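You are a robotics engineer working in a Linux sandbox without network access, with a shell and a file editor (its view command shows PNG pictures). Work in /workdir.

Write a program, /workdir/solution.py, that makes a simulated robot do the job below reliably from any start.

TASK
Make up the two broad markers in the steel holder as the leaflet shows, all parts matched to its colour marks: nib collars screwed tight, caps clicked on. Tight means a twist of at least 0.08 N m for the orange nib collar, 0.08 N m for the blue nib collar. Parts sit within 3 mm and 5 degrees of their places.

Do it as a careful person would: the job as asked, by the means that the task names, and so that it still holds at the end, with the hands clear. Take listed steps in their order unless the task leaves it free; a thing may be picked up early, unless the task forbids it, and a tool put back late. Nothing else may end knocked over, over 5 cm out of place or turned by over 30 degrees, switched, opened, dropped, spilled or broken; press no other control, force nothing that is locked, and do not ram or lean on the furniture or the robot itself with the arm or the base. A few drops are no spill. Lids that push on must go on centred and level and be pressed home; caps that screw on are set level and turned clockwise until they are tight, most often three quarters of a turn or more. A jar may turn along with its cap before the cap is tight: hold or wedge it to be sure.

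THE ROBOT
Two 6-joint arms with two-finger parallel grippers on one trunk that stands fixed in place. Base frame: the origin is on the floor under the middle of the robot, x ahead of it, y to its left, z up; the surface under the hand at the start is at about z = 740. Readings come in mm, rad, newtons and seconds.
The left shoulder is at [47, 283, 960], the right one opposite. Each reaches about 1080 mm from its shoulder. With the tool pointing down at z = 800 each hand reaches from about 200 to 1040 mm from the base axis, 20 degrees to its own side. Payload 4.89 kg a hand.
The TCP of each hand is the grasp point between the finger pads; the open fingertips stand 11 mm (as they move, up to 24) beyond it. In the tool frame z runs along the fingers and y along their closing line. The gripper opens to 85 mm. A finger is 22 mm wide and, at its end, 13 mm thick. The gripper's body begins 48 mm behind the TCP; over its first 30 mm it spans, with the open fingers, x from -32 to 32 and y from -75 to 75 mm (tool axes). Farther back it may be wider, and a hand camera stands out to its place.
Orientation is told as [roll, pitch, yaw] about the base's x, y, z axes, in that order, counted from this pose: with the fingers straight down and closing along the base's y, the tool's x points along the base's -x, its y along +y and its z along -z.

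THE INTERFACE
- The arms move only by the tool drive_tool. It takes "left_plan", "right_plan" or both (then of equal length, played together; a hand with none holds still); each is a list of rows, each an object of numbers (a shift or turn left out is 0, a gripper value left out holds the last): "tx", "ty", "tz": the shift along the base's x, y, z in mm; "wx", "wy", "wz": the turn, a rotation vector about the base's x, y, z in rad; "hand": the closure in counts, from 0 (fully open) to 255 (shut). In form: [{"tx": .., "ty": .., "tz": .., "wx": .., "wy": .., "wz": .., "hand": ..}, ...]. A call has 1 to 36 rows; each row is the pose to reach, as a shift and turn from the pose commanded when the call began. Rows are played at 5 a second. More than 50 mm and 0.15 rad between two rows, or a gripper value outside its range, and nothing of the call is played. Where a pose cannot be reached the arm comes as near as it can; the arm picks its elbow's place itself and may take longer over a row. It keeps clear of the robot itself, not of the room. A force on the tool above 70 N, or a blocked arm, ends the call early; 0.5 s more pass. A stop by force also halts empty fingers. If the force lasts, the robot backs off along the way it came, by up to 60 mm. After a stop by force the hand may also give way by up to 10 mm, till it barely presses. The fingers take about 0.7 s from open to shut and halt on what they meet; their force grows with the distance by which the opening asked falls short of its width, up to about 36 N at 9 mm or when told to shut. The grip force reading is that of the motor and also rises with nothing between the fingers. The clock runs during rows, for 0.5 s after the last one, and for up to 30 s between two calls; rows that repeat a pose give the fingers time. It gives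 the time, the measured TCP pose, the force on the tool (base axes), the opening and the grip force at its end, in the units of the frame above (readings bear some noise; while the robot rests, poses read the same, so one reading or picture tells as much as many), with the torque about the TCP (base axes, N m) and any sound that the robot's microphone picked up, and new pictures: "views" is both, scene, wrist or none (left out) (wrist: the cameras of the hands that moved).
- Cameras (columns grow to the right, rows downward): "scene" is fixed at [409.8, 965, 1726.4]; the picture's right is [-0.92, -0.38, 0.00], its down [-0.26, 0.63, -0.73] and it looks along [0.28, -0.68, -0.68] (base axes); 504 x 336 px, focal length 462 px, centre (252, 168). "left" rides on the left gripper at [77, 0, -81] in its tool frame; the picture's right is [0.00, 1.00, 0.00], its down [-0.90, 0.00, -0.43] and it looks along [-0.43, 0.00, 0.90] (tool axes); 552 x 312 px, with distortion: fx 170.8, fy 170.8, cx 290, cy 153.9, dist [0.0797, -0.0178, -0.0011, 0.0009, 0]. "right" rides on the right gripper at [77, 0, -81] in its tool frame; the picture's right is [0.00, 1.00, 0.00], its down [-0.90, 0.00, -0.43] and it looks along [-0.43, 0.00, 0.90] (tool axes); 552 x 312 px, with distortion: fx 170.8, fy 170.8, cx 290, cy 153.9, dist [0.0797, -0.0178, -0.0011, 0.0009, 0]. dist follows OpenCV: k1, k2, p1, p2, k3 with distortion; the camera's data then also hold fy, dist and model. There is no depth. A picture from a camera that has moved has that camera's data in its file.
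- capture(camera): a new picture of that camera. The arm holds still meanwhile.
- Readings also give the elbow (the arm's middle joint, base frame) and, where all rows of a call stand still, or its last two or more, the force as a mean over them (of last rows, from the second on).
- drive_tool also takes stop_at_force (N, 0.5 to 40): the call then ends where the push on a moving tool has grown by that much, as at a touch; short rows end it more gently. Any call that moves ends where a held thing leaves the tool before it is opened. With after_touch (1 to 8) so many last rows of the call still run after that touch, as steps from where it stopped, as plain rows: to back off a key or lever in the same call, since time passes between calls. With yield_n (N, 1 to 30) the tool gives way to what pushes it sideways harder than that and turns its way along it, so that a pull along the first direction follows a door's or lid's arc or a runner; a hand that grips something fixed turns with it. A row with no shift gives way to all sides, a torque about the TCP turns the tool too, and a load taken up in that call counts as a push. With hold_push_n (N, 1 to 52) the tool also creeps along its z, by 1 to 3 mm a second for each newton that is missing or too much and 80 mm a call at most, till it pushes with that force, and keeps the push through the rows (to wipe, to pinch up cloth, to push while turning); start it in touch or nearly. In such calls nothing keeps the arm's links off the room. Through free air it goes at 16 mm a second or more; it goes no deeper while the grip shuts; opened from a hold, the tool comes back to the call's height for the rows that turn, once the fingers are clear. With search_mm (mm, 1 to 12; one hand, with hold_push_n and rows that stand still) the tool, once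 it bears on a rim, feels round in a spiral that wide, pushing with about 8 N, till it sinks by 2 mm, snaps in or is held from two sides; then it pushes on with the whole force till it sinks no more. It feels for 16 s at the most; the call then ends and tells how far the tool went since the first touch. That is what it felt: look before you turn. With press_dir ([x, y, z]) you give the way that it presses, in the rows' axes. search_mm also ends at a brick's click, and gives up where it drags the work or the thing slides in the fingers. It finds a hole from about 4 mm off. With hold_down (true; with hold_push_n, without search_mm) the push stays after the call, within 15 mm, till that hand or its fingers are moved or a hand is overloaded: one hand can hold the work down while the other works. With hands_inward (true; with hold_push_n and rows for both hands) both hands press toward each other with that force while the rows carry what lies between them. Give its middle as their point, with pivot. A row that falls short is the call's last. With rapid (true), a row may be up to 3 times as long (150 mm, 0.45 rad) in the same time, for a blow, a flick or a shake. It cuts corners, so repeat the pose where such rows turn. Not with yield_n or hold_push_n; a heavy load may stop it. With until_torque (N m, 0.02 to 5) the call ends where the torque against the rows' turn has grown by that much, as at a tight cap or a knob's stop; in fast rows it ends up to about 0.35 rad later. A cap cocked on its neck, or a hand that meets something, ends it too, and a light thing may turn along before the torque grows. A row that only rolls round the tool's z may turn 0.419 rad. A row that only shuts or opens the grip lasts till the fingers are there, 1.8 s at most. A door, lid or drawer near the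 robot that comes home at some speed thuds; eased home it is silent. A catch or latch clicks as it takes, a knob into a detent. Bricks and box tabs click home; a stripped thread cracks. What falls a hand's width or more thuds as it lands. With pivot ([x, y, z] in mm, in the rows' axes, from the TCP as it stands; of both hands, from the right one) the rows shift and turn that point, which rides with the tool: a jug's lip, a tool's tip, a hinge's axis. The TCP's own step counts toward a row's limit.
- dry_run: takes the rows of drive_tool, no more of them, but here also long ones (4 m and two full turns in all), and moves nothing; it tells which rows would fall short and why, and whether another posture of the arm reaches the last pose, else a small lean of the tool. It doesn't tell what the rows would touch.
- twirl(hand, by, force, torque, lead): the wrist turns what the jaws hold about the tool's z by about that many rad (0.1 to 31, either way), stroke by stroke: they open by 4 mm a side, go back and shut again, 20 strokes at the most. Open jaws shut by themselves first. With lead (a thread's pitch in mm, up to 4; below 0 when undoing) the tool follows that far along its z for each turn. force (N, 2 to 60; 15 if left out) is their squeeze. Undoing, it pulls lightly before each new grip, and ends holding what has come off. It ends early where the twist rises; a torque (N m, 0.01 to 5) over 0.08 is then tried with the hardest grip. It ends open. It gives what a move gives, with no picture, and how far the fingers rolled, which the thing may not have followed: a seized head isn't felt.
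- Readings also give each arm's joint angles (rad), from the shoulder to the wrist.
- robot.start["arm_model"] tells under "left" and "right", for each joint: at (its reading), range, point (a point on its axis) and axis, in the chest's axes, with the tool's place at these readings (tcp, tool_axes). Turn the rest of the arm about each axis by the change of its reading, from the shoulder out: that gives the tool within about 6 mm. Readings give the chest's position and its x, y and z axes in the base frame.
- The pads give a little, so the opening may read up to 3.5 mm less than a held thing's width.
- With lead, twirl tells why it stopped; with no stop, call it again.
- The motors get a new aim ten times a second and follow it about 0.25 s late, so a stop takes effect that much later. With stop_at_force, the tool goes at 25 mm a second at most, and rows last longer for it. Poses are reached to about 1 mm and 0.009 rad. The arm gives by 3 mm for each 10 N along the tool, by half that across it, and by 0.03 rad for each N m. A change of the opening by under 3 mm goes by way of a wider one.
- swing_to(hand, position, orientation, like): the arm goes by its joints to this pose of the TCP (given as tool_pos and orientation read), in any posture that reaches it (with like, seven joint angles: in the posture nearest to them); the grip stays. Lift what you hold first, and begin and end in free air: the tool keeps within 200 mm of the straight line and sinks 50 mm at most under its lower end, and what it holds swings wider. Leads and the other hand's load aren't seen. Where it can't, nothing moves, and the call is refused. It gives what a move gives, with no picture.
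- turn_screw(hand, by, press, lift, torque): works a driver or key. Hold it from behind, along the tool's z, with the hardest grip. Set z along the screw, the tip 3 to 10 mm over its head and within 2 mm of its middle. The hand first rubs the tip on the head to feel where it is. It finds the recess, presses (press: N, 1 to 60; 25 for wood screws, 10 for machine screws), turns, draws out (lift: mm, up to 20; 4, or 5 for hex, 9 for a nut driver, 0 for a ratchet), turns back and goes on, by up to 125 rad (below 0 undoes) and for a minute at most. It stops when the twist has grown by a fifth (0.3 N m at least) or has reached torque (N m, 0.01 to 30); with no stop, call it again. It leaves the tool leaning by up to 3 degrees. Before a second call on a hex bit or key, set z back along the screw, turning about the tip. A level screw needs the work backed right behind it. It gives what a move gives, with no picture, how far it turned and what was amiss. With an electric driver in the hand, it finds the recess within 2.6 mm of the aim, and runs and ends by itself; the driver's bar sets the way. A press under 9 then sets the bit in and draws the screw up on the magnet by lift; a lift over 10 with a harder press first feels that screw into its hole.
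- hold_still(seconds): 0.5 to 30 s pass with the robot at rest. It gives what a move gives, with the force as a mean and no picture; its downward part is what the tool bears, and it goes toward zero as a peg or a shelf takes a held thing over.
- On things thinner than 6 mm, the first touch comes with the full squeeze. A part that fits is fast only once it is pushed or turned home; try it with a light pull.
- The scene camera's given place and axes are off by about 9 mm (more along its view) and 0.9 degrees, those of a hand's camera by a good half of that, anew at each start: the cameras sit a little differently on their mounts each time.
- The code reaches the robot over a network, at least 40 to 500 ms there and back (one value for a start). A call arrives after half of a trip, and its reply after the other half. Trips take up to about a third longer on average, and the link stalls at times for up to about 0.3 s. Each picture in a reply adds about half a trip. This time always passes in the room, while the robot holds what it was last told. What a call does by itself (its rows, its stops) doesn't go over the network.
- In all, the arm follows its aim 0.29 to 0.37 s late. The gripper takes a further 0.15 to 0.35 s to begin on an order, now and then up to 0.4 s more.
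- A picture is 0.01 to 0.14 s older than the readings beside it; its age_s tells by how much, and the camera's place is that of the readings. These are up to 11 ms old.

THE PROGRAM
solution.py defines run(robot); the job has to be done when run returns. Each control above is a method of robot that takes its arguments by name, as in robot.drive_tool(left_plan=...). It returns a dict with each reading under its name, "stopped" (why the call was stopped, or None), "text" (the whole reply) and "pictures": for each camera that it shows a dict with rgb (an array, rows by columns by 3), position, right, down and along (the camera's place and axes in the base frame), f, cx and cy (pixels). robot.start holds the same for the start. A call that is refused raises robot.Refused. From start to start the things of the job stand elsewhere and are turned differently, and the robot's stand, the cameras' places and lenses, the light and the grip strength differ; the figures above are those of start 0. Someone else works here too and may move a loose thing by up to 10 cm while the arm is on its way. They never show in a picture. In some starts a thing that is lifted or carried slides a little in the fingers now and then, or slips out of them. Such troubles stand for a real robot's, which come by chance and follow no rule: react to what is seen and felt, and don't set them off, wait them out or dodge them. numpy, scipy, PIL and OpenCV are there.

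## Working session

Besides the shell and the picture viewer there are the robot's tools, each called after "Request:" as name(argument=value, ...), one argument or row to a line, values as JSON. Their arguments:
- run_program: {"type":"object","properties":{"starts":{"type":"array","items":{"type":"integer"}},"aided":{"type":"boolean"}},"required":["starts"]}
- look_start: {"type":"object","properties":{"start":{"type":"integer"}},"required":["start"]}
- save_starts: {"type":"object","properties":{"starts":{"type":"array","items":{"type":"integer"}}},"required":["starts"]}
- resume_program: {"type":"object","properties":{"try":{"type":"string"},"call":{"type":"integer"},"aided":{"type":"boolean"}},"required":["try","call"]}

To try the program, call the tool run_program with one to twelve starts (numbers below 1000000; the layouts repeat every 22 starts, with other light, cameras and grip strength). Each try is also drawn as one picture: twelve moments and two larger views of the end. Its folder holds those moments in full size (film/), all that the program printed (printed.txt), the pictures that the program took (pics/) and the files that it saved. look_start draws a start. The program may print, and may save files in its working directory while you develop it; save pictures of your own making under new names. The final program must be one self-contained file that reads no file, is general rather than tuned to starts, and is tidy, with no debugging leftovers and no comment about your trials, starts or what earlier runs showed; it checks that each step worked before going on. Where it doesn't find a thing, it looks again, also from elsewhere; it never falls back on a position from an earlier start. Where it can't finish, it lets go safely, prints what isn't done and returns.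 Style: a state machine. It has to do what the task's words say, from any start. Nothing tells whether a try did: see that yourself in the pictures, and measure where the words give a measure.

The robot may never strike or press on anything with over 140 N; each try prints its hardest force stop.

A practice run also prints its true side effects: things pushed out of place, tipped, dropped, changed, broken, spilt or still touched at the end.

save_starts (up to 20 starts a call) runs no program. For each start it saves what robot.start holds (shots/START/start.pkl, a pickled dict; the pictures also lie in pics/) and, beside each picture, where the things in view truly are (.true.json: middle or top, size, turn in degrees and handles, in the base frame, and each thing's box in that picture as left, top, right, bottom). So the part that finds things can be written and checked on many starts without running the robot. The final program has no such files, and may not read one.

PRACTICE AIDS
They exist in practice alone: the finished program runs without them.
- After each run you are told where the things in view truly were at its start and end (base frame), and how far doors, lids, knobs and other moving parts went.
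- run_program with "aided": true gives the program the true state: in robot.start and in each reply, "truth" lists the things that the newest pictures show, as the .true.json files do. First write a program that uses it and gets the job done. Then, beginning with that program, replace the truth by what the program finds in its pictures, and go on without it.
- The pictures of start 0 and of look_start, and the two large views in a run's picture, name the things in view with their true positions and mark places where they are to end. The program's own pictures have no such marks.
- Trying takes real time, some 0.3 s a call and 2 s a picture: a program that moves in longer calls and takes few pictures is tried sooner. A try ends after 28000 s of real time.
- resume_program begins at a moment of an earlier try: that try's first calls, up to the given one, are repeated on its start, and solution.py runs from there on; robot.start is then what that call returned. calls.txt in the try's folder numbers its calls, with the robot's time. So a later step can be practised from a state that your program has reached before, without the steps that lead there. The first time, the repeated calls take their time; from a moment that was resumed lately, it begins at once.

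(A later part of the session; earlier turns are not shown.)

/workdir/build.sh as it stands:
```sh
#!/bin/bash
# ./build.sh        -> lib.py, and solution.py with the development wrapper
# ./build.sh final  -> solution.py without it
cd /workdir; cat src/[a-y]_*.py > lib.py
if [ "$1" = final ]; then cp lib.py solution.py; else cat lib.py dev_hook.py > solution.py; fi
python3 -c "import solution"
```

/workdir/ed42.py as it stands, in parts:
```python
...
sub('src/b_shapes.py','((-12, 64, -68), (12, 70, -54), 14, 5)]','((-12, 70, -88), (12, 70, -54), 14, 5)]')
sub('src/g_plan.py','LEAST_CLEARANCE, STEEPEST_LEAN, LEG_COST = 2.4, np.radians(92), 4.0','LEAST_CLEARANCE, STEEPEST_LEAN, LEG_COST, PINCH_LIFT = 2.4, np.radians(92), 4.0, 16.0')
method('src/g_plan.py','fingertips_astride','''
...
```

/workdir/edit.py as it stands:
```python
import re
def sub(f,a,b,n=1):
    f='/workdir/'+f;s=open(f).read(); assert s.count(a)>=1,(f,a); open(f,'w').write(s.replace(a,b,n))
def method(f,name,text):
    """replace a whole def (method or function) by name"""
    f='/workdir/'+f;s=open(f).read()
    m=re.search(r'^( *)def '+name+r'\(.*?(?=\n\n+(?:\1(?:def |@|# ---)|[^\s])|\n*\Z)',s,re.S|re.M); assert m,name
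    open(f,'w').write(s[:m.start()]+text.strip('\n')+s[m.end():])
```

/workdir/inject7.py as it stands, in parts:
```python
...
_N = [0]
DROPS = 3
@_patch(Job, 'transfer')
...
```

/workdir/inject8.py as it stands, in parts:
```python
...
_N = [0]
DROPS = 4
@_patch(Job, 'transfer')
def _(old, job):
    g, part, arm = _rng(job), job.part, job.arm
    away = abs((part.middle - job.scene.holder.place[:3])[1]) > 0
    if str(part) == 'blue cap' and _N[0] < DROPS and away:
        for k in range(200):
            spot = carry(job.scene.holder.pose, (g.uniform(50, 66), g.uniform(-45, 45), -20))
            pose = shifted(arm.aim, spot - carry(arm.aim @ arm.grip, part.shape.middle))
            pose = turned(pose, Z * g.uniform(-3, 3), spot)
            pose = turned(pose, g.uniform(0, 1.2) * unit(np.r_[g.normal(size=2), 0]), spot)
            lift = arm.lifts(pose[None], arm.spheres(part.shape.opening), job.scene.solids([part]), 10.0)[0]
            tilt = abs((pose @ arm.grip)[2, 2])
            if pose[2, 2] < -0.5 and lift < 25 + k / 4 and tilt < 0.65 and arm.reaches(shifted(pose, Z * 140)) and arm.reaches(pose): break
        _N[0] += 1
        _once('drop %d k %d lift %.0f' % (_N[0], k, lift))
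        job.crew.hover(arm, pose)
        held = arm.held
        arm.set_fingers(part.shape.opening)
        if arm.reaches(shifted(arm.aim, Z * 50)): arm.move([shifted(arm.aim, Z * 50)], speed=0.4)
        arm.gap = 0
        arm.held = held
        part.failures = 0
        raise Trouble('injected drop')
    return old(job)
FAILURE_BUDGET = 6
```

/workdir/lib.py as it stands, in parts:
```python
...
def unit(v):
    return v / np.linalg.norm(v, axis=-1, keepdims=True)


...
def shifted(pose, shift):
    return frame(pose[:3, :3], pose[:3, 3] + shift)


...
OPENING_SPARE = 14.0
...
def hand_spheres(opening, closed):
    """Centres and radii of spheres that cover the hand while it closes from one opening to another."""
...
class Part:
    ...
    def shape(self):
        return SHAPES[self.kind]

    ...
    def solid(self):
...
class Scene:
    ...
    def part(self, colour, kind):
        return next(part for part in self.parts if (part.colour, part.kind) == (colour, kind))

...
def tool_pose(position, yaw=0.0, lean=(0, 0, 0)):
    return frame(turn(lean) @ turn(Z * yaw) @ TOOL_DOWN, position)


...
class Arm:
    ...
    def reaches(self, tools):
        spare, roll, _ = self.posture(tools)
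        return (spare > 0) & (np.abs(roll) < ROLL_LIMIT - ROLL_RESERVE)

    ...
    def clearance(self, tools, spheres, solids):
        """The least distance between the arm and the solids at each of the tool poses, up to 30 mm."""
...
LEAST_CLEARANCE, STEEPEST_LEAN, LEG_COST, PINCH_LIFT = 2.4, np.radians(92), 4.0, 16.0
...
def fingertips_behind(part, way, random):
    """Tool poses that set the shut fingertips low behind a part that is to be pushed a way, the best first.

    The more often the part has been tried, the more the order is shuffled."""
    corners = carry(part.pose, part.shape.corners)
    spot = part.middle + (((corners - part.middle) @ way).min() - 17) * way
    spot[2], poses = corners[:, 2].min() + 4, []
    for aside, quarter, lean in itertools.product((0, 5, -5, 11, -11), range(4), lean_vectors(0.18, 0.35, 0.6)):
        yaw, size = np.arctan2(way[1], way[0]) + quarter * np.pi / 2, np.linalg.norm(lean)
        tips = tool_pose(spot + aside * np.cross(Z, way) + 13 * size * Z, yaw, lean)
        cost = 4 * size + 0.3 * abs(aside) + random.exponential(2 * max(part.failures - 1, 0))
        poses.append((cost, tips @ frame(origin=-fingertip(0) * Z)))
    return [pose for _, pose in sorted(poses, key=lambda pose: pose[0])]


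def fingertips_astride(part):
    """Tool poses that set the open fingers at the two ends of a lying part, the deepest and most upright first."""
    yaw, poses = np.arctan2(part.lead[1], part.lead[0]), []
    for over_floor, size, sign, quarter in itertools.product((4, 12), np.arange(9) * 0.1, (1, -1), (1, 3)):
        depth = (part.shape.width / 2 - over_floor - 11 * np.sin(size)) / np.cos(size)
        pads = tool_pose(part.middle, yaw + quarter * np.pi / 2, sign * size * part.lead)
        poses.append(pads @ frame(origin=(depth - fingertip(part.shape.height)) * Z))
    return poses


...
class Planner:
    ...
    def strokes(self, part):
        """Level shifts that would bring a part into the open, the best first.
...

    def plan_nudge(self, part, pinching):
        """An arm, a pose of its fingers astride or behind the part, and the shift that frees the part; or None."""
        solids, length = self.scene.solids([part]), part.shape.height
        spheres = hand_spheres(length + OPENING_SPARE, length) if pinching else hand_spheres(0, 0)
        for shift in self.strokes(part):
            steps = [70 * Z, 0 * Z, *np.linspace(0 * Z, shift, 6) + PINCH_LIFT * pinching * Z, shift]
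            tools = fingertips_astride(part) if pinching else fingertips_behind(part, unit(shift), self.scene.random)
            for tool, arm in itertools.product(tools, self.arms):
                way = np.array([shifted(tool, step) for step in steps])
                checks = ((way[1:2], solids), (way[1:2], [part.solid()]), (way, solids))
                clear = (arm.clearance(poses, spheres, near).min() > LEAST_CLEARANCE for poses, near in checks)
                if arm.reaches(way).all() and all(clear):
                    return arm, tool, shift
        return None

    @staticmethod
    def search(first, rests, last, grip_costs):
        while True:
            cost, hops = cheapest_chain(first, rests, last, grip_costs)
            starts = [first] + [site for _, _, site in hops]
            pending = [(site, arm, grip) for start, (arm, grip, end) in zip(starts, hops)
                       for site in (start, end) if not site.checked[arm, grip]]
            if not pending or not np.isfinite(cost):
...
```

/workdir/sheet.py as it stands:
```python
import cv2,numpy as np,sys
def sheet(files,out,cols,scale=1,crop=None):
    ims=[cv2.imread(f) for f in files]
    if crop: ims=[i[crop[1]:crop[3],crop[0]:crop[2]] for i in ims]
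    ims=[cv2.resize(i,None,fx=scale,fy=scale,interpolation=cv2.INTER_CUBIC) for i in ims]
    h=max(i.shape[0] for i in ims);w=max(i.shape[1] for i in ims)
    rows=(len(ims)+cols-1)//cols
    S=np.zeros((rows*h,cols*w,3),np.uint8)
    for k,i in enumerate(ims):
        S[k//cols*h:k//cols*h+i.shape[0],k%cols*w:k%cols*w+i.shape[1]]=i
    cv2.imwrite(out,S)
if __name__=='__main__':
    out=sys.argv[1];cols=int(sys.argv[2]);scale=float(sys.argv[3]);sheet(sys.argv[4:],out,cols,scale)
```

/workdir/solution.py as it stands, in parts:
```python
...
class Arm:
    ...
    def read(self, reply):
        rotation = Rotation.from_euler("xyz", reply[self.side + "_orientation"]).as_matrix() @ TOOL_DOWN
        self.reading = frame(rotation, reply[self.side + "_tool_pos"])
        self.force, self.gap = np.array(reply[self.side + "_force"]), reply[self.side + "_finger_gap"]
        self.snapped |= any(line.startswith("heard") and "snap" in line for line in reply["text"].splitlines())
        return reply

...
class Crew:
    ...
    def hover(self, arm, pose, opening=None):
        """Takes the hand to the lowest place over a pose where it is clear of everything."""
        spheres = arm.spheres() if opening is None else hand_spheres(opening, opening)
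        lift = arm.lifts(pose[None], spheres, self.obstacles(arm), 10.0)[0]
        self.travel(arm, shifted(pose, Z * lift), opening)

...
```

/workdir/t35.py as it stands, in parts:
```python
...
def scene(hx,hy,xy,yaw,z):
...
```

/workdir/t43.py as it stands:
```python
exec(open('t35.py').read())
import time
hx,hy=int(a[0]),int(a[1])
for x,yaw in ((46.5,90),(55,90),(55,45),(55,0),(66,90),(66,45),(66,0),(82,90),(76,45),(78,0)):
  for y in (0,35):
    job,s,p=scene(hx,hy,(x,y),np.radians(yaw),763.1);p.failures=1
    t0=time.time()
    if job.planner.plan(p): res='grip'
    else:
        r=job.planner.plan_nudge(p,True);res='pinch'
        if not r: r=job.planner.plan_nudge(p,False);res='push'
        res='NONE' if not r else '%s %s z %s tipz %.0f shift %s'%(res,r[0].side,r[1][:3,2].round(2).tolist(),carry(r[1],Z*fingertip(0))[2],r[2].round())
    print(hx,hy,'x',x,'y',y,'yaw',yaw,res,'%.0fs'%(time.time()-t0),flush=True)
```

```bash
cd /workdir && cat tmp/a.txt tmp/b.txt
```

```text
726 25 x 46.5 y 0 yaw 90 push left z [-0.34, 0.0, -0.94] tipz 757 shift [ -0. -40.   0.] 55s
726 25 x 46.5 y 35 yaw 90 pinch left z [-0.39, 0.0, -0.92] tipz 763 shift [ 0. 40.  0.] 16s
726 25 x 55 y 0 yaw 90 pinch left z [-0.3, 0.0, -0.96] tipz 762 shift [  0. 130.   0.] 12s
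726 25 x 55 y 35 yaw 90 pinch left z [-0.3, 0.0, -0.96] tipz 754 shift [ 0. 40.  0.] 14s
726 25 x 55 y 0 yaw 45 push left z [-0.24, -0.24, -0.94] tipz 757 shift [  -0. -130.    0.] 40s
726 25 x 55 y 35 yaw 45 push left z [-0.34, 0.0, -0.94] tipz 757 shift [  0. 100.   0.] 56s
726 25 x 55 y 0 yaw 0 grip 1s
726 25 x 55 y 35 yaw 0 grip 1s
726 25 x 66 y 0 yaw 90 pinch left z [-0.3, 0.0, -0.96] tipz 754 shift [  0. 130.   0.] 13s
726 25 x 66 y 35 yaw 90 pinch left z [-0.2, 0.0, -0.98] tipz 761 shift [  0. 100.   0.] 17s
726 25 x 66 y 0 yaw 45 push left z [-0.24, -0.24, -0.94] tipz 757 shift [  -0. -130.    0.] 41s
726 25 x 66 y 35 yaw 45 push left z [-0.18, 0.0, -0.98] tipz 755 shift [  0. 100.   0.] 40s
726 25 x 66 y 0 yaw 0 grip 1s
726 25 x 66 y 35 yaw 0 grip 1s
726 25 x 82 y 0 yaw 90 pinch left z [-0.1, 0.0, -1.0] tipz 752 shift [  0. 130.   0.] 13s
726 25 x 82 y 35 yaw 90 pinch left z [-0.1, 0.0, -1.0] tipz 752 shift [  0. 100.   0.] 10s
726 25 x 76 y 0 yaw 45 push left z [-0.13, -0.13, -0.98] tipz 755 shift [  -0. -130.    0.] 35s
726 25 x 76 y 35 yaw 45 push left z [-0.13, 0.13, -0.98] tipz 755 shift [  0. 100.   0.] 31s
726 25 x 78 y 0 yaw 0 grip 2s
726 25 x 78 y 35 yaw 0 grip 1s
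776 25 x 46.5 y 0 yaw 90 NONE 176s
776 25 x 46.5 y 35 yaw 90 push left z [-0.0, -0.56, -0.83] tipz 760 shift [ -0. -40.   0.] 65s
776 25 x 55 y 0 yaw 90 push left z [-0.24, -0.24, -0.94] tipz 757 shift [ -0. -40.   0.] 48s
776 25 x 55 y 35 yaw 90 push left z [-0.0, -0.56, -0.83] tipz 760 shift [ -0. -40.   0.] 55s
776 25 x 55 y 0 yaw 45 NONE 146s
776 25 x 55 y 35 yaw 45 push left z [-0.0, -0.56, -0.83] tipz 760 shift [ -0. -40.   0.] 59s
```

```bash
cd /workdir && kill -- -$(cat /tmp/bash_jobs.1000/0b16aba4533c/pid); cat > ed43.py <<'E'
from edit import *
method('src/g_plan.py','plan_nudge','''
    def plan_nudge(self, part, pinching):
        """An arm, a pose of its fingers astride or behind the part, and the shift that frees the part; or None."""
        solids, length, random = self.scene.solids([part]), part.shape.height, self.scene.random
        spheres = hand_spheres(length + OPENING_SPARE, length) if pinching else hand_spheres(0, 0)

        def free(arm, tool, steps, near):
            way = np.array([shifted(tool, step) for step in steps])
            return arm.reaches(way).all() and arm.clearance(way, spheres, near).min() > LEAST_CLEARANCE

        @functools.cache
        def starts(*way):
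            tools, near = fingertips_behind(part, way, random) if way else fingertips_astride(part), [part.solid()]
            return [(arm, tool) for tool in tools for arm in self.arms if free(arm, tool, [0 * Z], solids + near)]

        for shift in self.strokes(part):
            steps = [70 * Z, *np.linspace(0 * Z, shift, 6) + PINCH_LIFT * pinching * Z, shift]
            for arm, tool in starts() if pinching else starts(*unit(shift).round(3)):
                if free(arm, tool, steps, solids):
                    return arm, tool, shift
        return None
''')
sub('src/g_plan.py','''    spot = part.middle + (((corners - part.middle) @ way).min() - 17) * way
''','''    spot = part.middle + np.multiply(((corners - part.middle) @ way).min() - 17, way)
''')
sub('src/g_plan.py','''        pads = tool_pose(part.middle, yaw + quarter * np.pi / 2, sign * size * part.lead)
''','''        pads = tool_pose(part.middle + aside * np.cross(part.lead, Z), yaw + quarter * np.pi / 2, size * part.lead)
''')
sub('src/g_plan.py','''    for over_floor, size, sign, quarter in itertools.product((4, 12), np.arange(9) * 0.1, (1, -1), (1, 3)):
        depth = (part.shape.width / 2 - over_floor - 11 * np.sin(size)) / np.cos(size)
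''','''    leans = sorted(np.arange(-8, 9) * 0.1, key=abs)
    for aside, over_floor, size, quarter in itertools.product((0, 6, -6), (4, 12), leans, (1, 3)):
        depth = (part.shape.width / 2 - over_floor - 11 * abs(np.sin(size))) / np.cos(size)
''')
E
python3 ed43.py && ./build.sh final && cp tmp/sol_033.py solution.py; awk 'length>120' lib.py; (timeout 550 python3 t43.py 726 25 > tmp/a.txt & timeout 550 python3 t43.py 776 25 > tmp/b.txt; wait); cat tmp/a.txt tmp/b.txt
```

```text
726 25 x 46.5 y 0 yaw 90 push left z [-0.34, 0.0, -0.94] tipz 757 shift [ -0. -40.   0.] 32s
726 25 x 46.5 y 35 yaw 90 pinch left z [-0.39, 0.0, -0.92] tipz 763 shift [ 0. 40.  0.] 17s
726 25 x 55 y 0 yaw 90 pinch left z [-0.3, 0.0, -0.96] tipz 762 shift [  0. 130.   0.] 17s
726 25 x 55 y 35 yaw 90 pinch left z [-0.39, 0.0, -0.92] tipz 755 shift [27. 65.  0.] 16s
726 25 x 55 y 0 yaw 45 push left z [-0.24, -0.24, -0.94] tipz 757 shift [  -0. -130.    0.] 22s
726 25 x 55 y 35 yaw 45 push left z [-0.34, 0.0, -0.94] tipz 757 shift [  0. 100.   0.] 23s
726 25 x 55 y 0 yaw 0 grip 1s
726 25 x 55 y 35 yaw 0 grip 1s
726 25 x 66 y 0 yaw 90 pinch left z [-0.3, 0.0, -0.96] tipz 754 shift [  0. 130.   0.] 14s
726 25 x 66 y 35 yaw 90 pinch left z [-0.2, 0.0, -0.98] tipz 761 shift [  0. 100.   0.] 16s
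726 25 x 66 y 0 yaw 45 push left z [-0.24, -0.24, -0.94] tipz 757 shift [  -0. -130.    0.] 15s
726 25 x 66 y 35 yaw 45 push left z [-0.18, 0.0, -0.98] tipz 755 shift [  0. 100.   0.] 18s
726 25 x 66 y 0 yaw 0 grip 1s
726 25 x 66 y 35 yaw 0 grip 1s
726 25 x 82 y 0 yaw 90 pinch left z [-0.1, 0.0, -1.0] tipz 752 shift [  0. 130.   0.] 12s
726 25 x 82 y 35 yaw 90 pinch left z [-0.1, 0.0, -1.0] tipz 752 shift [  0. 100.   0.] 11s
726 25 x 76 y 0 yaw 45 push left z [-0.13, -0.13, -0.98] tipz 755 shift [  -0. -130.    0.] 15s
726 25 x 76 y 35 yaw 45 push left z [-0.13, 0.13, -0.98] tipz 755 shift [  0. 100.   0.] 14s
726 25 x 78 y 0 yaw 0 grip 2s
726 25 x 78 y 35 yaw 0 grip 1s
776 25 x 46.5 y 0 yaw 90 NONE 68s
776 25 x 46.5 y 35 yaw 90 push left z [-0.0, -0.56, -0.83] tipz 760 shift [ -0. -40.   0.] 25s
776 25 x 55 y 0 yaw 90 push left z [-0.24, -0.24, -0.94] tipz 757 shift [ -0. -40.   0.] 21s
776 25 x 55 y 35 yaw 90 push left z [-0.0, -0.56, -0.83] tipz 760 shift [ -0. -40.   0.] 25s
776 25 x 55 y 0 yaw 45 NONE 55s
776 25 x 55 y 35 yaw 45 push left z [-0.0, -0.56, -0.83] tipz 760 shift [ -0. -40.   0.] 27s
776 25 x 55 y 0 yaw 0 push left z [-0.24, -0.24, -0.94] tipz 757 shift [ -0. -40.   0.] 23s
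776 25 x 55 y 35 yaw 0 push left z [-0.24, -0.24, -0.94] tipz 757 shift [-15. -37.   0.] 30s
776 25 x 66 y 0 yaw 90 push left z [-0.24, -0.24, -0.94] tipz 757 shift [ -0. -40.   0.] 21s
776 25 x 66 y 35 yaw 90 push left z [-0.18, 0.0, -0.98] tipz 755 shift [ -0. -40.   0.] 29s
776 25 x 66 y 0 yaw 45 push left z [-0.13, -0.13, -0.98] tipz 755 shift [ -0. -40.   0.] 22s
776 25 x 66 y 35 yaw 45 push left z [-0.13, -0.13, -0.98] tipz 755 shift [ 0. 40.  0.] 24s
776 25 x 66 y 0 yaw 0 push left z [-0.24, -0.24, -0.94] tipz 757 shift [ -0. -40.   0.] 34s
776 25 x 66 y 35 yaw 0 push left z [-0.18, 0.0, -0.98] tipz 755 shift [ -0. -40.   0.] 37s
776 25 x 82 y 0 yaw 90 push left z [-0.13, -0.13, -0.98] tipz 755 shift [ -0. -40.   0.] 17s
776 25 x 82 y 35 yaw 90 pinch left z [-0.1, 0.0, -1.0] tipz 752 shift [ 0. 70.  0.] 8s
776 25 x 76 y 0 yaw 45 push left z [-0.13, -0.13, -0.98] tipz 755 shift [ -0. -40.   0.] 25s
776 25 x 76 y 35 yaw 45 push left z [-0.0, -0.34, -0.94] tipz 757 shift [-15. -37.   0.] 18s
776 25 x 78 y 0 yaw 0 push left z [-0.13, -0.13, -0.98] tipz 755 shift [ -0. -40.   0.] 22s
```

```bash
cd /workdir && python3 - <<'E'
s=open('inject8.py').read()
s=s.replace("range(200)","range(1500)").replace("lift < 25 + k / 4 and tilt < 0.65","lift < 25 + k / 25 and tilt < 0.5 and abs((pose @ arm.grip)[1, 2]) > 0.85")
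s=s.replace("        _N[0] += 1\n","        else:\n            _N[0] = DROPS\n            return old(job)\n        _N[0] += 1\n")
s=s.replace("g.uniform(50, 66)","g.uniform(50, 75)").replace("DROPS = 4","DROPS = 3").replace("FAILURE_BUDGET = 6","FAILURE_BUDGET = 9")
s=s.replace("        job.crew.hover(arm, pose)\n","        try: job.crew.hover(arm, pose)\n        except Trouble as t:\n            _N[0] -= 'free way' in str(t) and g.random() < 0.7\n            part.failures = 0\n            raise\n")
open('inject9.py','w').write(s)
E
./build.sh && cat inject9.py >> solution.py && python3 -c "import solution"
```

```text
(no output)
```

Request:
run_program(
  starts=[163,166,168,169,170,172,164,165],
  aided=true,
)

```text
start 163: the program ran to its end; ended at 951 s after 307 calls; force stops 0; side effects: none; picture: runs/038_start163/film.png
truly, at the start (base frame, mm): orange marker barrel middle [647.0, -89.0, 793.0], turned -164.0 degrees; orange ink cartridge middle [841.0, -57.0, 798.0], turned -90.0 degrees; blue marker barrel middle [962.0, 78.0, 756.0], turned -171.0 degrees; blue ink cartridge middle [841.0, 7.0, 798.0], turned -90.0 degrees; orange nib collar middle [877.0, 272.0, 753.0], turned -154.0 degrees; orange broad marker cap middle [620.0, -149.0, 758.0], turned -161.0 degrees; blue nib collar middle [802.0, -303.0, 767.0], turned -150.0 degrees; blue broad marker cap middle [783.0, 299.0, 758.0], turned 135.0 degrees; steel marker holder middle [726.0, -25.0, 766.0], turned -90.0 degrees; marker project board middle [766.0, -25.0, 757.0], turned -90.0 degrees
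truly, at the end (base frame, mm): orange marker barrel middle [726.0, 14.0, 801.0], turned 178.0 degrees; blue marker barrel middle [725.0, -66.0, 801.0], turned 89.0 degrees; orange nib collar middle [726.0, 14.0, 863.0], turned 105.0 degrees; orange broad marker cap middle [726.0, 14.0, 879.0], turned -161.0 degrees; blue nib collar middle [725.0, -66.0, 863.0], turned -135.0 degrees; blue broad marker cap middle [725.0, -66.0, 879.0], turned 130.0 degrees
the blue collar is no longer where it was
both markers are made up
clock 951 calls 307 pics 68 cpu 65

start 166: the program ran to its end; ended at 1446 s after 439 calls; force stops 0; side effects: none; picture: runs/038_start166/film.png
truly, at the start (base frame, mm): orange marker barrel middle [766.0, 217.0, 793.0], turned 11.0 degrees; orange ink cartridge middle [841.0, 43.0, 798.0], turned -90.0 degrees; blue marker barrel middle [771.0, 282.0, 793.0], turned 17.0 degrees; blue ink cartridge middle [841.0, 107.0, 798.0], turned -90.0 degrees; orange nib collar middle [718.0, 394.0, 767.0], turned 23.0 degrees; orange broad marker cap middle [667.0, 52.0, 766.0], turned 87.0 degrees; blue nib collar middle [789.0, 37.0, 775.0], turned -178.0 degrees; blue broad marker cap middle [801.0, 115.0, 766.0], turned -87.0 degrees; steel marker holder middle [726.0, 75.0, 766.0], turned -90.0 degrees; marker project board middle [766.0, 75.0, 757.0], turned -90.0 degrees
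truly, at the end (base frame, mm): orange marker barrel middle [726.0, 115.0, 801.0], turned 89.0 degrees; blue marker barrel middle [725.0, 35.0, 801.0], turned -91.0 degrees; orange nib collar middle [726.0, 115.0, 863.0], turned 15.0 degrees; orange broad marker cap middle [726.0, 115.0, 879.0], turned 98.0 degrees; blue nib collar middle [725.0, 35.0, 863.0], turned -179.0 degrees; blue broad marker cap middle [725.0, 35.0, 879.0], turned -80.0 degrees
the orange barrel has slid in the fingers
transfer: the left arm finds no free way
transfer: the left arm finds no free way
transfer: injected drop
transfer: injected drop
nudge: there is no way to get at the blue cap
transfer: injected drop
both markers are made up
clock 1446 calls 439 pics 109 cpu 259

start 168: the program ran to its end; ended at 907 s after 286 calls; force stops 0; side effects: none; picture: runs/038_start168/film.png
truly, at the start (base frame, mm): orange marker barrel middle [610.0, -100.0, 785.0], turned -126.0 degrees; orange ink cartridge middle [841.0, -57.0, 798.0], turned -90.0 degrees; blue marker barrel middle [830.0, 82.0, 793.0], turned 76.0 degrees; blue ink cartridge middle [841.0, 7.0, 798.0], turned -90.0 degrees; orange nib collar middle [660.0, 182.0, 775.0], turned -92.0 degrees; orange broad marker cap middle [761.0, -178.0, 766.0], turned -74.0 degrees; blue nib collar middle [932.0, 48.0, 767.0], turned 77.0 degrees; blue broad marker cap middle [772.0, 114.0, 766.0], turned 113.0 degrees; steel marker holder middle [726.0, -25.0, 766.0], turned -90.0 degrees; marker project board middle [766.0, -25.0, 757.0], turned -90.0 degrees
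truly, at the end (base frame, mm): orange marker barrel middle [726.0, 15.0, 801.0], turned -91.0 degrees; blue marker barrel middle [726.0, -65.0, 801.0], turned -2.0 degrees; orange nib collar middle [726.0, 15.0, 863.0], turned -90.0 degrees; orange broad marker cap middle [726.0, 15.0, 879.0], turned -77.0 degrees; blue nib collar middle [726.0, -65.0, 863.0], turned 93.0 degrees; blue broad marker cap middle [726.0, -65.0, 879.0], turned 112.0 degrees
lower: the blue collar stopped 10 mm too high
lower: the blue collar stopped 10 mm too high
the blue collar is no longer where it was
both markers are made up
clock 906 calls 286 pics 70 cpu 70

start 169: the program ran to its end; ended at 728 s after 227 calls; force stops 0; side effects: none; picture: runs/038_start169/film.png
truly, at the start (base frame, mm): orange marker barrel middle [798.0, 38.0, 793.0], turned -109.0 degrees; orange ink cartridge middle [841.0, 43.0, 798.0], turned -90.0 degrees; blue marker barrel middle [675.0, 248.0, 793.0], turned -108.0 degrees; blue ink cartridge middle [841.0, 107.0, 798.0], turned -90.0 degrees; orange nib collar middle [609.0, 122.0, 767.0], turned 103.0 degrees; orange broad marker cap middle [795.0, -37.0, 766.0], turned -80.0 degrees; blue nib collar middle [724.0, -60.0, 775.0], turned -28.0 degrees; blue broad marker cap middle [725.0, 366.0, 758.0], turned 70.0 degrees; steel marker holder middle [726.0, 75.0, 766.0], turned -90.0 degrees
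truly, at the end (base frame, mm): orange marker barrel middle [726.0, 115.0, 801.0], turned -92.0 degrees; blue marker barrel middle [726.0, 35.0, 801.0], turned 178.0 degrees; orange nib collar middle [726.0, 115.0, 863.0], turned 118.0 degrees; orange broad marker cap middle [726.0, 115.0, 879.0], turned -82.0 degrees; blue nib collar middle [726.0, 35.0, 863.0], turned 1.0 degrees; blue broad marker cap middle [726.0, 35.0, 879.0], turned 64.0 degrees
both markers are made up
clock 728 calls 227 pics 63 cpu 59

start 170: the program ran to its end; ended at 924 s after 286 calls; force stops 0; side effects: none; picture: runs/038_start170/film.png
truly, at the start (base frame, mm): orange marker barrel middle [655.0, -197.0, 793.0], turned -2.0 degrees; orange ink cartridge middle [841.0, -7.0, 798.0], turned -90.0 degrees; blue marker barrel middle [942.0, 49.0, 756.0], turned 128.0 degrees; blue ink cartridge middle [841.0, 57.0, 798.0], turned -90.0 degrees; orange nib collar middle [723.0, 237.0, 775.0], turned 5.0 degrees; orange broad marker cap middle [653.0, 174.0, 766.0], turned 121.0 degrees; blue nib collar middle [612.0, 111.0, 767.0], turned 7.0 degrees; blue broad marker cap middle [852.0, 114.0, 766.0], turned 149.0 degrees; steel marker holder middle [726.0, 25.0, 766.0], turned -90.0 degrees
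truly, at the end (base frame, mm): orange marker barrel middle [726.0, 64.0, 801.0], turned -1.0 degrees; blue marker barrel middle [725.0, -16.0, 801.0], turned -1.0 degrees; orange nib collar middle [726.0, 64.0, 863.0], turned 2.0 degrees; orange broad marker cap middle [726.0, 64.0, 879.0], turned 132.0 degrees; blue nib collar middle [725.0, -16.0, 863.0], turned 14.0 degrees; blue broad marker cap middle [725.0, -16.0, 879.0], turned 160.0 degrees
the blue cap is no longer where it was
both markers are made up
clock 924 calls 286 pics 66 cpu 71

start 172: the program ran to its end; ended at 751 s after 233 calls; force stops 0; side effects: none; picture: runs/038_start172/film.png
truly, at the start (base frame, mm): orange marker barrel middle [892.0, 101.0, 793.0], turned -54.0 degrees; orange ink cartridge middle [841.0, 43.0, 798.0], turned -90.0 degrees; blue marker barrel middle [752.0, 197.0, 793.0], turned -107.0 degrees; blue ink cartridge middle [841.0, 107.0, 798.0], turned -90.0 degrees; orange nib collar middle [652.0, -21.0, 775.0], turned -1.0 degrees; orange broad marker cap middle [850.0, -15.0, 766.0], turned 178.0 degrees; blue nib collar middle [747.0, -151.0, 775.0], turned 95.0 degrees; blue broad marker cap middle [676.0, 304.0, 766.0], turned 64.0 degrees; steel marker holder middle [726.0, 75.0, 766.0], turned -90.0 degrees; marker project board middle [766.0, 75.0, 757.0], turned -90.0 degrees
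truly, at the end (base frame, mm): orange marker barrel middle [727.0, 115.0, 801.0], turned -92.0 degrees; blue marker barrel middle [726.0, 35.0, 801.0], turned 88.0 degrees; orange nib collar middle [727.0, 115.0, 863.0], turned 26.0 degrees; orange broad marker cap middle [727.0, 115.0, 879.0], turned -153.0 degrees; blue nib collar middle [726.0, 35.0, 863.0], turned 87.0 degrees; blue broad marker cap middle [726.0, 35.0, 879.0], turned 58.0 degrees
the orange cap is no longer where it was
both markers are made up
clock 751 calls 233 pics 67 cpu 63

start 164: the program ran to its end; ended at 868 s after 279 calls; force stops 0; side effects: none; picture: runs/038_start164/film.png
truly, at the start (base frame, mm): orange marker barrel middle [654.0, 171.0, 793.0], turned -75.0 degrees; orange ink cartridge middle [841.0, -57.0, 798.0], turned -90.0 degrees; blue marker barrel middle [825.0, 267.0, 785.0], turned -175.0 degrees; blue ink cartridge middle [841.0, 7.0, 798.0], turned -90.0 degrees; orange nib collar middle [877.0, 6.0, 775.0], turned -174.0 degrees; orange broad marker cap middle [823.0, 60.0, 766.0], turned 78.0 degrees; blue nib collar middle [761.0, -313.0, 767.0], turned 112.0 degrees; blue broad marker cap middle [618.0, -6.0, 762.0], turned -128.0 degrees; steel marker holder middle [726.0, -25.0, 766.0], turned -90.0 degrees; marker project board middle [766.0, -25.0, 757.0], turned -90.0 degrees
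truly, at the end (base frame, mm): orange marker barrel middle [726.0, 14.0, 801.0], turned -91.0 degrees; blue marker barrel middle [725.0, -66.0, 801.0], turned 90.0 degrees; orange nib collar middle [726.0, 14.0, 863.0], turned -180.0 degrees; orange broad marker cap middle [726.0, 14.0, 879.0], turned 133.0 degrees; blue nib collar middle [725.0, -66.0, 863.0], turned 107.0 degrees; blue broad marker cap middle [725.0, -66.0, 879.0], turned -132.0 degrees
both markers are made up
clock 868 calls 279 pics 63 cpu 65

start 165: the program ran to its end; ended at 787 s after 254 calls; force stops 0; side effects: none; picture: runs/038_start165/film.png
truly, at the start (base frame, mm): orange marker barrel middle [929.0, 147.0, 785.0], turned 9.0 degrees; orange ink cartridge middle [841.0, -7.0, 798.0], turned -90.0 degrees; blue marker barrel middle [640.0, 107.0, 793.0], turned -107.0 degrees; blue ink cartridge middle [841.0, 57.0, 798.0], turned -90.0 degrees; orange nib collar middle [805.0, 247.0, 775.0], turned 6.0 degrees; orange broad marker cap middle [889.0, 13.0, 766.0], turned 179.0 degrees; blue nib collar middle [784.0, -110.0, 775.0], turned -115.0 degrees; blue broad marker cap middle [854.0, -160.0, 766.0], turned 158.0 degrees; steel marker holder middle [726.0, 25.0, 766.0], turned -90.0 degrees; marker project board middle [766.0, 25.0, 757.0], turned -90.0 degrees
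truly, at the end (base frame, mm): orange marker barrel middle [727.0, 65.0, 801.0], turned 0.0 degrees; blue marker barrel middle [726.0, -15.0, 801.0], turned 180.0 degrees; orange nib collar middle [727.0, 65.0, 863.0], turned 14.0 degrees; orange broad marker cap middle [727.0, 65.0, 879.0], turned -172.0 degrees; blue nib collar middle [726.0, -15.0, 863.0], turned -135.0 degrees; blue broad marker cap middle [726.0, -15.0, 879.0], turned 141.0 degrees
both markers are made up
clock 787 calls 254 pics 63 cpu 62
```

```bash
cd /workdir && cp tmp/sol_033.py solution.py; awk '/INJECT drop 1/{f=1} f' runs/038_start166/log.txt | grep "NUDGE\|plan_nudge\|stop_a': [36]\|adopt\|>>>\|find_part" | cut -c1-170 | head -50; echo =====; awk '/APPROACH blue collar/{f=1} f' runs/038_start168/log.txt | grep -v "best_fit\|aim-pose\|presence" | cut -c1-200 | head -42; grep -B3 -m1 "APPROACH blue collar" runs/038_start168/log.txt
```

```text
>>> transfer: the left arm finds no free way
>>> transfer: the left arm finds no free way
>>> transfer: injected drop
      .find_part blue cap views 2 (array([777.7, 107.9, 763.4]), array([-0.1,  1. ,  0. ]))
      .adopt none
[727s cpu 79] NUDGE blue cap
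      .adopt none
      .plan_nudge pinch left tool [785.6 108.8 777.9] z [-0.48, -0.05, -0.88] shift [  0.8 100.    0. ]
    #233 drive l 8 {'stop_a': 3} [785.3 109.4 777.6] f [-0.1 -0.6  0.1] gap 50.6  
    #235 drive l 5 {'stop_a': 6} [785.6 109.5 793.5] f [ 0.2 -0.8 -0.2] gap 37.2  
    #236 drive l 28 {'stop_a': 6} [786.6 209.5 793.7] f [0.2 0.3 0.5] gap 37.2  
    #237 drive l 5 {'stop_a': 3} [787.1 209.2 778.2] f [-0.7  0.  -1.4] gap 37.2  
      .find_part blue cap views 2 (array([779.6, 208. , 763.4]), array([-0.1,  1. ,  0. ]))
      .adopt left cost 3.7 take[lean 30 az -84 yaw 96 z 781] leave[lean 60 az -0 yaw -0 z 889] SEAT
>>> transfer: injected drop
      .find_part blue cap views 2 (array([776.1,  81.7, 763.4]), array([-0.2, -1. ,  0. ]))
      .adopt none
[859s cpu 105] NUDGE blue cap
      .adopt none
      .plan_nudge none
      .plan_nudge left tool [784.3  44.2 780. ] z [-0.34, 0.0, -0.94] shift [  0.8 100.    0. ]
    #276 drive l 8 {'stop_a': 3} [784.3  44.2 780.7] f [0.4 0.1 0.5] gap 0.2  
    #277 drive l 28 {'stop_a': 6} [785.1  81.5 781.2] f [ 0.5 -2.3  1.2] gap 0.2 stopped in row 12 (left hand): touch 
      .find_part blue cap views 2 (array([772.7, 110.1, 766.6]), array([-0. ,  0.1,  1. ]))
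      .adopt none
[942s cpu 132] NUDGE blue cap
      .adopt none
      .plan_nudge none
>>> nudge: there is no way to get at the blue cap
      .find_part blue cap views 2 (array([772.1, 111.2, 763.4]), array([-0.,  1.,  0.]))
      .adopt none
[1008s cpu 179] NUDGE blue cap
      .adopt none
      .plan_nudge pinch left tool [782.1 110.8 785.9] z [-0.39, -0.0, -0.92] shift [ 15.  -37.1   0. ]
    #311 drive l 7 {'stop_a': 3} [781.9 110.2 786.4] f [-0.3 -0.1  0.2] gap 51.2  
    #313 drive l 5 {'stop_a': 6} [781.7 110.4 802.5] f [0.8 0.3 0.6] gap 37.2  
    #314 drive l 12 {'stop_a': 6} [796.3  73.8 802.4] f [-0.6  0.5 -0.6] gap 37.2  
    #315 drive l 5 {'stop_a': 3} [796.8  73.6 787. ] f [-0.1 -0.9 -0.5] gap 36.8  
      .find_part blue cap views 2 (array([787.8,  73.4, 763.4]), array([ 0., -1.,  0.]))
      .adopt none
[1086s cpu 202] NUDGE blue cap
      .adopt none
      .plan_nudge pinch left tool [796.5  72.9 777.2] z [-0.2, 0.0, -0.98] shift [  -0.8 -100.     0. ]
    #333 drive l 10 {'stop_a': 3} [796.6  72.6 777.2] f [0.6 0.1 0.5] gap 51.4  
    #335 drive l 5 {'stop_a': 6} [796.3  72.7 792.9] f [-0.1 -1.3  0.2] gap 37.4  
    #336 drive l 28 {'stop_a': 6} [795.7 -27.5 793.5] f [ 0.7  0.4 -0.3] gap 37.4  
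    #337 drive l 5 {'stop_a': 3} [796.5 -26.5 777.5] f [-0.6  0.3 -0.2] gap 37.4  
      .find_part blue cap views 2 (array([784. , -27.7, 763.4]), array([-0., -1.,  0.]))
      .adopt right cost 9.4 take[lean 15 az 90 yaw 90 z 783] leave[lean 15 az -0 yaw 0 z 774] rest [ 705. -211.  755.] ax [1. 0. 0.]
>>> transfer: injected drop
=====
[476s cpu 46] APPROACH blue collar
    #151 drive l 11  [913.2  55.6 839.1] f [-1.3 -0.4  0.8] gap 44.2  
    #152 drive l 1 {'views': 'wrist'} [913.2  55.6 839.2] f [0.4 0.1 0.6] gap 44.2  pic 45
      .refine blue collar 0.73 [933.3  47.3 766.5]
    #153 drive l 6  [929.6  48.1 829.2] f [-0.2 -0.7 -0.7] gap 44.2  
    #154 drive l 1 {'views': 'wrist'} [929.6  48.2 829.3] f [ 0.  -0.4 -0.4] gap 44.2  pic 46
      .refine blue collar 0.78 [933.5  47.5 766.1]
      = blue collar belief-truth [ 1.5 -0.5 -0.9] tilt 8/0 age 0
[484s cpu 46] GRASP blue collar
    #155 drive l 2  [929.6  48.2 829.2] f [0.  0.6 0. ] gap 44.2  
    #156 drive l 13 {'stop_a': 5} [929.5  49.3 769.6] f [ 0.2  0.3 -0.7] gap 44.2  
    #157 drive l 1  [929.5  49.2 769.7] f [ 1.1  0.1 -0.5] gap 29.5  
      = blue collar belief-truth [ 1.5 -0.5 -0.9] tilt 8/0 age 0
[490s cpu 46] TRANSFER blue collar
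    #158 drive l 5 {'stop_a': 8} [929.6  49.  800.5] f [0.2 0.3 0.3] gap 29.5  
    #159 drive l 24 {'stop_a': 8} [761.9 -64.8 912.5] f [-0.2  0.5  0.4] gap 29.5  
    #160 drive l 1 {'views': 'wrist'} [761.9 -64.7 912.4] f [ 0.9 -0.6  0. ] gap 29.5  pic 47
      .see_grip 0.18 middle [-3.1  1.3  3.4] pitch -14.8
      .see_grip 0.21 middle [-2.2 -0.4  6.8] pitch -14.8
      .see_grip 0.30 middle [-3.5 -0.2  6.1] pitch -23.5
      .see_grip 0.36 middle [-4.3 -0.3  7.6] pitch -29.6
      .update_grip 1.5 grip [-2.7  1.3  4.8]
      .track_holder True [725.8 -24.8 784.3  -0.5]
      .track_barrel True [725.3 -64.7 756.8]
      = blue collar belief-truth [ 1.   1.5 -0.7] tilt 0/8 age 0
[509s cpu 49] LOWER blue collar
    #161 drive l 5 {'stop_a': 8} [721.6 -66.  912.1] f [ 0.6 -0.7  0. ] gap 29.5  
    #162 drive l 6 {'stop_a': 4} [721.5 -65.8 891.2] f [-0.3 -0.2  0.4] gap 29.5  
    #163 drive l 14 {'stop_a': 4} [721.9 -65.5 877.7] f [ 0.5  0.3 -0.2] gap 29.5 stopped in row 10 (left hand): touch 
    #164 drive l 5 {'hold_p': 10, 'search': 4} [723.2 -65.5 877.1] f [0.4 2.1 8.8] gap 29.5 the left went: [0.4, 0.0, -0.1] 
    #165 drive l 3  [722.9 -65.6 877.2] f [0.3 0.7 3.8] gap 29.5  
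    #166 drive l 3  [723.  -65.6 877.3] f [-0.4 -0.5  3.2] gap 29.5  
    #167 drive l 3  [723.  -65.6 877.3] f [1.  0.4 0.4] gap 29.5  
    #168 drive l 8 {'stop_a': 4} [723.1 -65.6 877.3] f [-0.5 -0.3  1.2] gap 29.5 stopped in row 3 (left hand): touch 
    #169 drive l 5 {'hold_p': 8} [722.9 -65.7 877. ] f [0.8 0.9 7.4] gap 29.5  
    #170 drive l 3  [723.  -65.1 877.2] f [ 0.2 -0.8  4.6] gap 29.5  
    #171 drive l 3  [723.1 -65.2 877.2] f [ 0.2 -0.9  3.5] gap 29.5  
    #172 drive l 3  [723.1 -65.2 877.3] f [-0.2  0.1 -0.2] gap 29.5  
      = blue collar belief-truth [ 1.2  1.  -0.7] tilt 0/7 age 0
>>> lower: the blue collar stopped 10 mm too high
[548s cpu 50] RECOVER blue collar
      = blue collar belief-truth [ 1.2  1.  -0.7] tilt 0/7 age 0
      = aim-pose [ 0.1 -1.1  0.3]
[476s cpu 45] CHOOSE orange collar
      .adopt left cost 2.2 take[lean 15 az -19 yaw -19 z 772] leave[lean 15 az 0 yaw 0 z 868] SEAT
[476s cpu 46] APPROACH blue collar
```

```bash
cd /workdir && cat src/d_fit.py; grep -n "def refine" -A22 src/e_scene.py; grep -n "def rested" -A18 src/e_scene.py;  grep -n "def find_part" -A42 src/e_scene.py; grep "blue collar" runs/038_start168/log.txt | head -12; P=runs/038_start168/pics; F=$(ls $P | grep png | sort -n); pick(){ echo $P/$(echo "$F" | sed -n "$1p"); }; python3 - <<E
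from sheet import sheet
sheet("$(pick 45) $(pick 46) $(pick 47)".split(),'tmp/s168.png',3,2.6,(180,40,400,270))
E
```

```text
# ---------------------------------------------------------------- fitting parts to pictures

def in_sight(view, points, solids):
    """Which of the points no solid hides from the camera."""
    reach = np.clip(np.linalg.norm(view.eye - points[0]), 10, 420)
    rays = points[:, None] + unit(view.eye - points)[:, None] * np.arange(2.0, reach, 7)[:, None]
    clear = np.ones(len(points), bool)
    for solid in solids:
        if solid.distance(rays[0]).min() < 110:
            clear &= (solid.distance(rays) > 0).all(1)
    return clear


def colour_edges(view, shape, pose):
    """Points on the borders of the shape's coloured areas as the camera would see them.

    Gives the points in the shape's frame, their pixels, and normals that lead out of the colour."""
    eye = carry(inverse(pose), view.eye)
    patches = []
    far_first = sorted(shape.pieces, key=lambda piece: -max(piece[0][0, 2] - eye[2], eye[2] - piece[0][-1, 2]))
    for corners, coloured in far_first:
        patches.append((corners, coloured))
        if coloured:
            patches += [(label, False) for label in shape.labels if (eye - label[0])[:2] @ label.mean(0)[:2] > 0]
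    canvas = np.zeros((view.height, view.width), np.uint8)
    found = []
    for number, (corners, _) in enumerate(patches, 1):
        pixels = view.project(carry(pose, corners))
        fill_hull(canvas, pixels, number)
        flat = np.float32(view.flatten(carry(pose, corners)))
        ring = cv2.convexHull(flat, clockwise=True, returnPoints=False).ravel()
        ring = np.r_[ring, ring[0]]
        lengths = np.r_[0, np.cumsum(np.linalg.norm(np.diff(pixels[ring], axis=0), axis=1) + 1e-6)]
        stations = np.arange(0.7, lengths[-1], max(2.0, lengths[-1] / 90))
        segment = np.searchsorted(lengths, stations) - 1
        start, run = corners[ring[segment]], corners[ring[segment + 1]] - corners[ring[segment]]
        share = (stations - lengths[segment]) / np.diff(lengths)[segment]
        found.append(np.c_[start + share[:, None] * run, run, np.full(len(run), number)])
    points, runs, numbers = np.split(np.vstack(found), (3, 6), 1)
    pixels, normals = image_normals(view, carry(pose, points), unit(runs + 1e-9) @ pose[:3, :3].T)
    inside, outside = (sample(canvas, pixels + side * normals, cv2.INTER_NEAREST) for side in (-1.5, 1.5))
    coloured = np.array([False] + [coloured for _, coloured in patches])
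    real = (inside == numbers[:, 0]) & (outside < inside) & (coloured[inside] != coloured[outside])
    return points[real], pixels[real], (normals * np.where(coloured[inside], 1, -1)[:, None])[real]


def fit_part(part, views, spread, solids=(), axes=np.eye(3), reaches=(3, 2, 1.5), grip_point=None):
    """Moves the part's pose onto the colour edges in the views.

    spread says how freely it may shift along and turn about the given axes. A part in the fingers
    turns about its grip point.
    Returns the share of its visible edge points that fit, and how many were visible."""
    moves = np.kron(np.eye(2), axes) * spread
    total, share, expected = np.zeros(6), 0.0, 0
    for reach in reaches:
        slopes, errors, expected = [np.zeros((0, 6))], [np.zeros(0)], 0
        pivot = part.middle if grip_point is None else grip_point
        for view in views:
            points, pixels, normals = colour_edges(view, part.shape, part.pose)
            points = carry(part.pose, points)
            area = view.free if grip_point is None else np.ones_like(view.free)
            visible = (sample(area, pixels + 2 * normals) > 0.9) & (sample(area, pixels - 2 * normals) > 0.9)
            if not visible.any():
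                continue
            visible &= in_sight(view, points, solids)
            expected += visible.sum()
            offsets, drops = find_drops(view.strength[part.colour], pixels, normals, reach)
            inner = pixels + (offsets[:, None] - 1.5) * normals
            good = visible & (drops > 7) & (sample(view.mask[part.colour], inner) > sample(view.lit, inner) - 0.7)
            points, pixels, normals = points[good], pixels[good], normals[good]
            motion = moves[:3].T[:, None] + np.cross(moves[3:].T[:, None], points - pivot)
            slopes.append(((view.project(points + 0.01 * motion) - pixels) * normals).sum(2).T * 100)
            errors.append(offsets[good])
        slopes, errors, step = np.vstack(slopes), np.concatenate(errors), np.zeros(6)
        for tolerance in (reach, reach / 2, reach / 3, reach / 3):
            weights = 1 / (1 + ((errors - slopes @ step) / tolerance) ** 2)
            step = np.linalg.solve(slopes.T * weights @ slopes + np.eye(6), slopes.T * weights @ errors - total)
        total += step
        move = moves @ step
        part.pose = shifted(turned(part.pose, move[3:], pivot), move[:3])
        share = (np.abs(errors - slopes @ step) < 0.9).sum() / max(expected, 1)
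    return share, expected


def best_fit(part, poses, views, spread, **options):
    """Fits the part from each of several poses; returns the best share of fitting edges and its pose."""
    fits = []
    for pose in poses:
        trial = Part(part.colour, part.kind, pose)
        share, count = fit_part(trial, views, spread, **options)
        fits.append((share * count / (count + 8), trial.pose))
    return max(fits, key=lambda fit: fit[0])
274:    def refine(self, part, views, solids):
275-        """Fits a loose part, resting level if that fits as well; returns the share of its edges that fit."""
276-        views = sorted([view for view in views if view.sees(carry(part.pose, part.shape.corners)).mean() > 0.3],
277-                       key=lambda view: np.linalg.norm(view.eye - part.middle))[:8]
278-        if part.kind == "cartridge" and not part.standing:  # its sides fit wherever it lies along them
279-            slid = [shifted(part.pose, slide * part.axis) for slide in range(-30, 31, 6)]
280-            _, part.pose = best_fit(part, slid, views, (6, 6, 2, 0.1, 0.1, 0.3), solids=solids, reaches=(4, 3, 2, 1.5))
281-        share, count = fit_part(part, views, (6, 6, 2, 0.1, 0.1, 0.3), solids, reaches=(4, 3, 2, 1.5))
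282-        level = Part(part.colour, part.kind, self.rested(part))
283-        level_share, _ = fit_part(level, views, (4, 4, 0.1, 0, 0, 0.2), solids)
284-        if level_share > share - (0.25 if angle_between(part.axis, level.axis) < 0.1 else 0.08):
285-            part.pose, share = level.pose, level_share
286-        return share * count / (count + 8)
259:    def rested(self, part):
260-        """The resting pose on a level surface that is nearest to the part's pose."""
261-        shape, axis = part.shape, part.axis
262-        lean = min([*shape.leans, np.pi], key=lambda lean: abs(lean - angle_between(axis, Z)))
263-        rotation = turn(Z * np.arctan2(axis[1], axis[0])) @ turn(Y * lean)
264-        if not (shape.square and 0 < lean < np.pi):
265-            rotation = rotation @ turn(Z * np.arctan2(*(part.pose[:3, 0] @ rotation)[1::-1]))
266-        pose = frame(rotation, part.middle - rotation @ shape.middle)
267-        corners = carry(pose, shape.corners if lean == np.pi else shape.pieces[0][0])
268-        levels = self.level(corners)
269-        if part.kind == "cartridge" and lean in (0, np.pi):
270-            levels = np.r_[levels, self.slots()[0][2, 3]]
271-        drops = levels + OUTLINE_INSET - corners[:, 2].min()
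272-        return shifted(pose, Z * drops[np.abs(drops).argmin()])
273-
274-    def refine(self, part, views, solids):
275-        """Fits a loose part, resting level if that fits as well; returns the share of its edges that fit."""
276-        views = sorted([view for view in views if view.sees(carry(part.pose, part.shape.corners)).mean() > 0.3],
277-                       key=lambda view: np.linalg.norm(view.eye - part.middle))[:8]
215:    def find_part(self, part, views):
216-        """Searches the whole table for a part; sets its pose if one place fits well."""
217-        part.pose = None
218-        solids = self.solids()
219-        maps = [self.evidence(view, part) for view in views]
220-        guesses = [(1.0, slot) for slot in self.slots()] if part.kind == "cartridge" else []
221-        best, best_share = None, 0.55
222-        leans = part.shape.leans if part.last_place is None else [*part.shape.leans, PROPPED_LEAN]
223-        for searching in (False, True):
224-            for seed in self.seeds(part, views, maps) if searching else ():
225-                useful = [k for k, view in enumerate(views)
226-                          if view.sees(seed) and in_sight(view, seed[None], solids)[0]]
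227-                useful = sorted(useful, key=lambda k: np.linalg.norm(views[k].eye - seed))[:8]
228-                for lean in leans if useful else ():
229-                    guesses += self.climb(part, seed, lean, [views[k] for k in useful], [maps[k] for k in useful])
230-            for agreement, pose in sorted(guesses, key=lambda guess: -guess[0])[:3 * len(leans) + 1]:
231-                trial = Part(part.colour, part.kind, pose)
232-                share = self.refine(trial, views, solids) if agreement > 0.1 else 0.0
233-                if share > best_share and min(solid.distance(trial.middle) for solid in solids) > -7:
234-                    best, best_share = trial.pose, share
235-            if best is not None:
236-                break
237-            guesses = []
238-        part.pose = best
239-
240-    def open_end(self, cap):
241-        """Above zero if the pictures show the cap's foot to be its open end, below zero if it is the top.
242-
243-        A closed end is evenly bright; an open one shows a dark bore within a lighter rim."""
244-        solids, ends = self.solids([cap]), []
245-        for height, outward in ((0, -cap.axis), (cap.shape.height, cap.axis)):
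246-            middle = carry(cap.pose, prism(circle(4, 8), height, height, circle(8, 8)))
247-            rim = carry(cap.pose, prism(circle(12.2), height, height, circle(13.0)))
248-            ratios, weights = [0.75], [1e-6]
249-            for view in cap.views:
250-                facing = unit(view.eye - middle[0]) @ outward
251-                sharpness = facing * view.scale(middle[0])
252-                if min(sharpness, facing) > 0.45 and view.sees(rim).all() and in_sight(view, middle, solids).all():
253-                    inner, outer = (sample(view.image.mean(2), view.project(points)) for points in (middle, rim))
254-                    ratios.append((np.percentile(inner, 35) + 2) / (np.percentile(outer, 35) + 2))
255-                    weights.append(sharpness ** 3)
256-            ends.append(np.average(ratios, weights=weights))
257-        return ends[1] - ends[0]
      .find_part blue collar views 16 (array([932.9,  48. , 767.3]), array([0., 0., 1.]))
      = blue collar belief-truth [0.9 0.  0.3] tilt 0/0 age 0
      .presence blue collar 0.56
      .presence blue collar 0.55
      .refine blue collar 0.61 [932.9  48.  767.3]
      .presence blue collar 0.65
      .presence blue collar 0.67
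      .presence blue collar 0.61
      .refine blue collar 0.63 [933.3  48.  767.3]
      .presence blue collar 0.60
      .presence blue collar 0.56
      .presence blue collar 0.56
```

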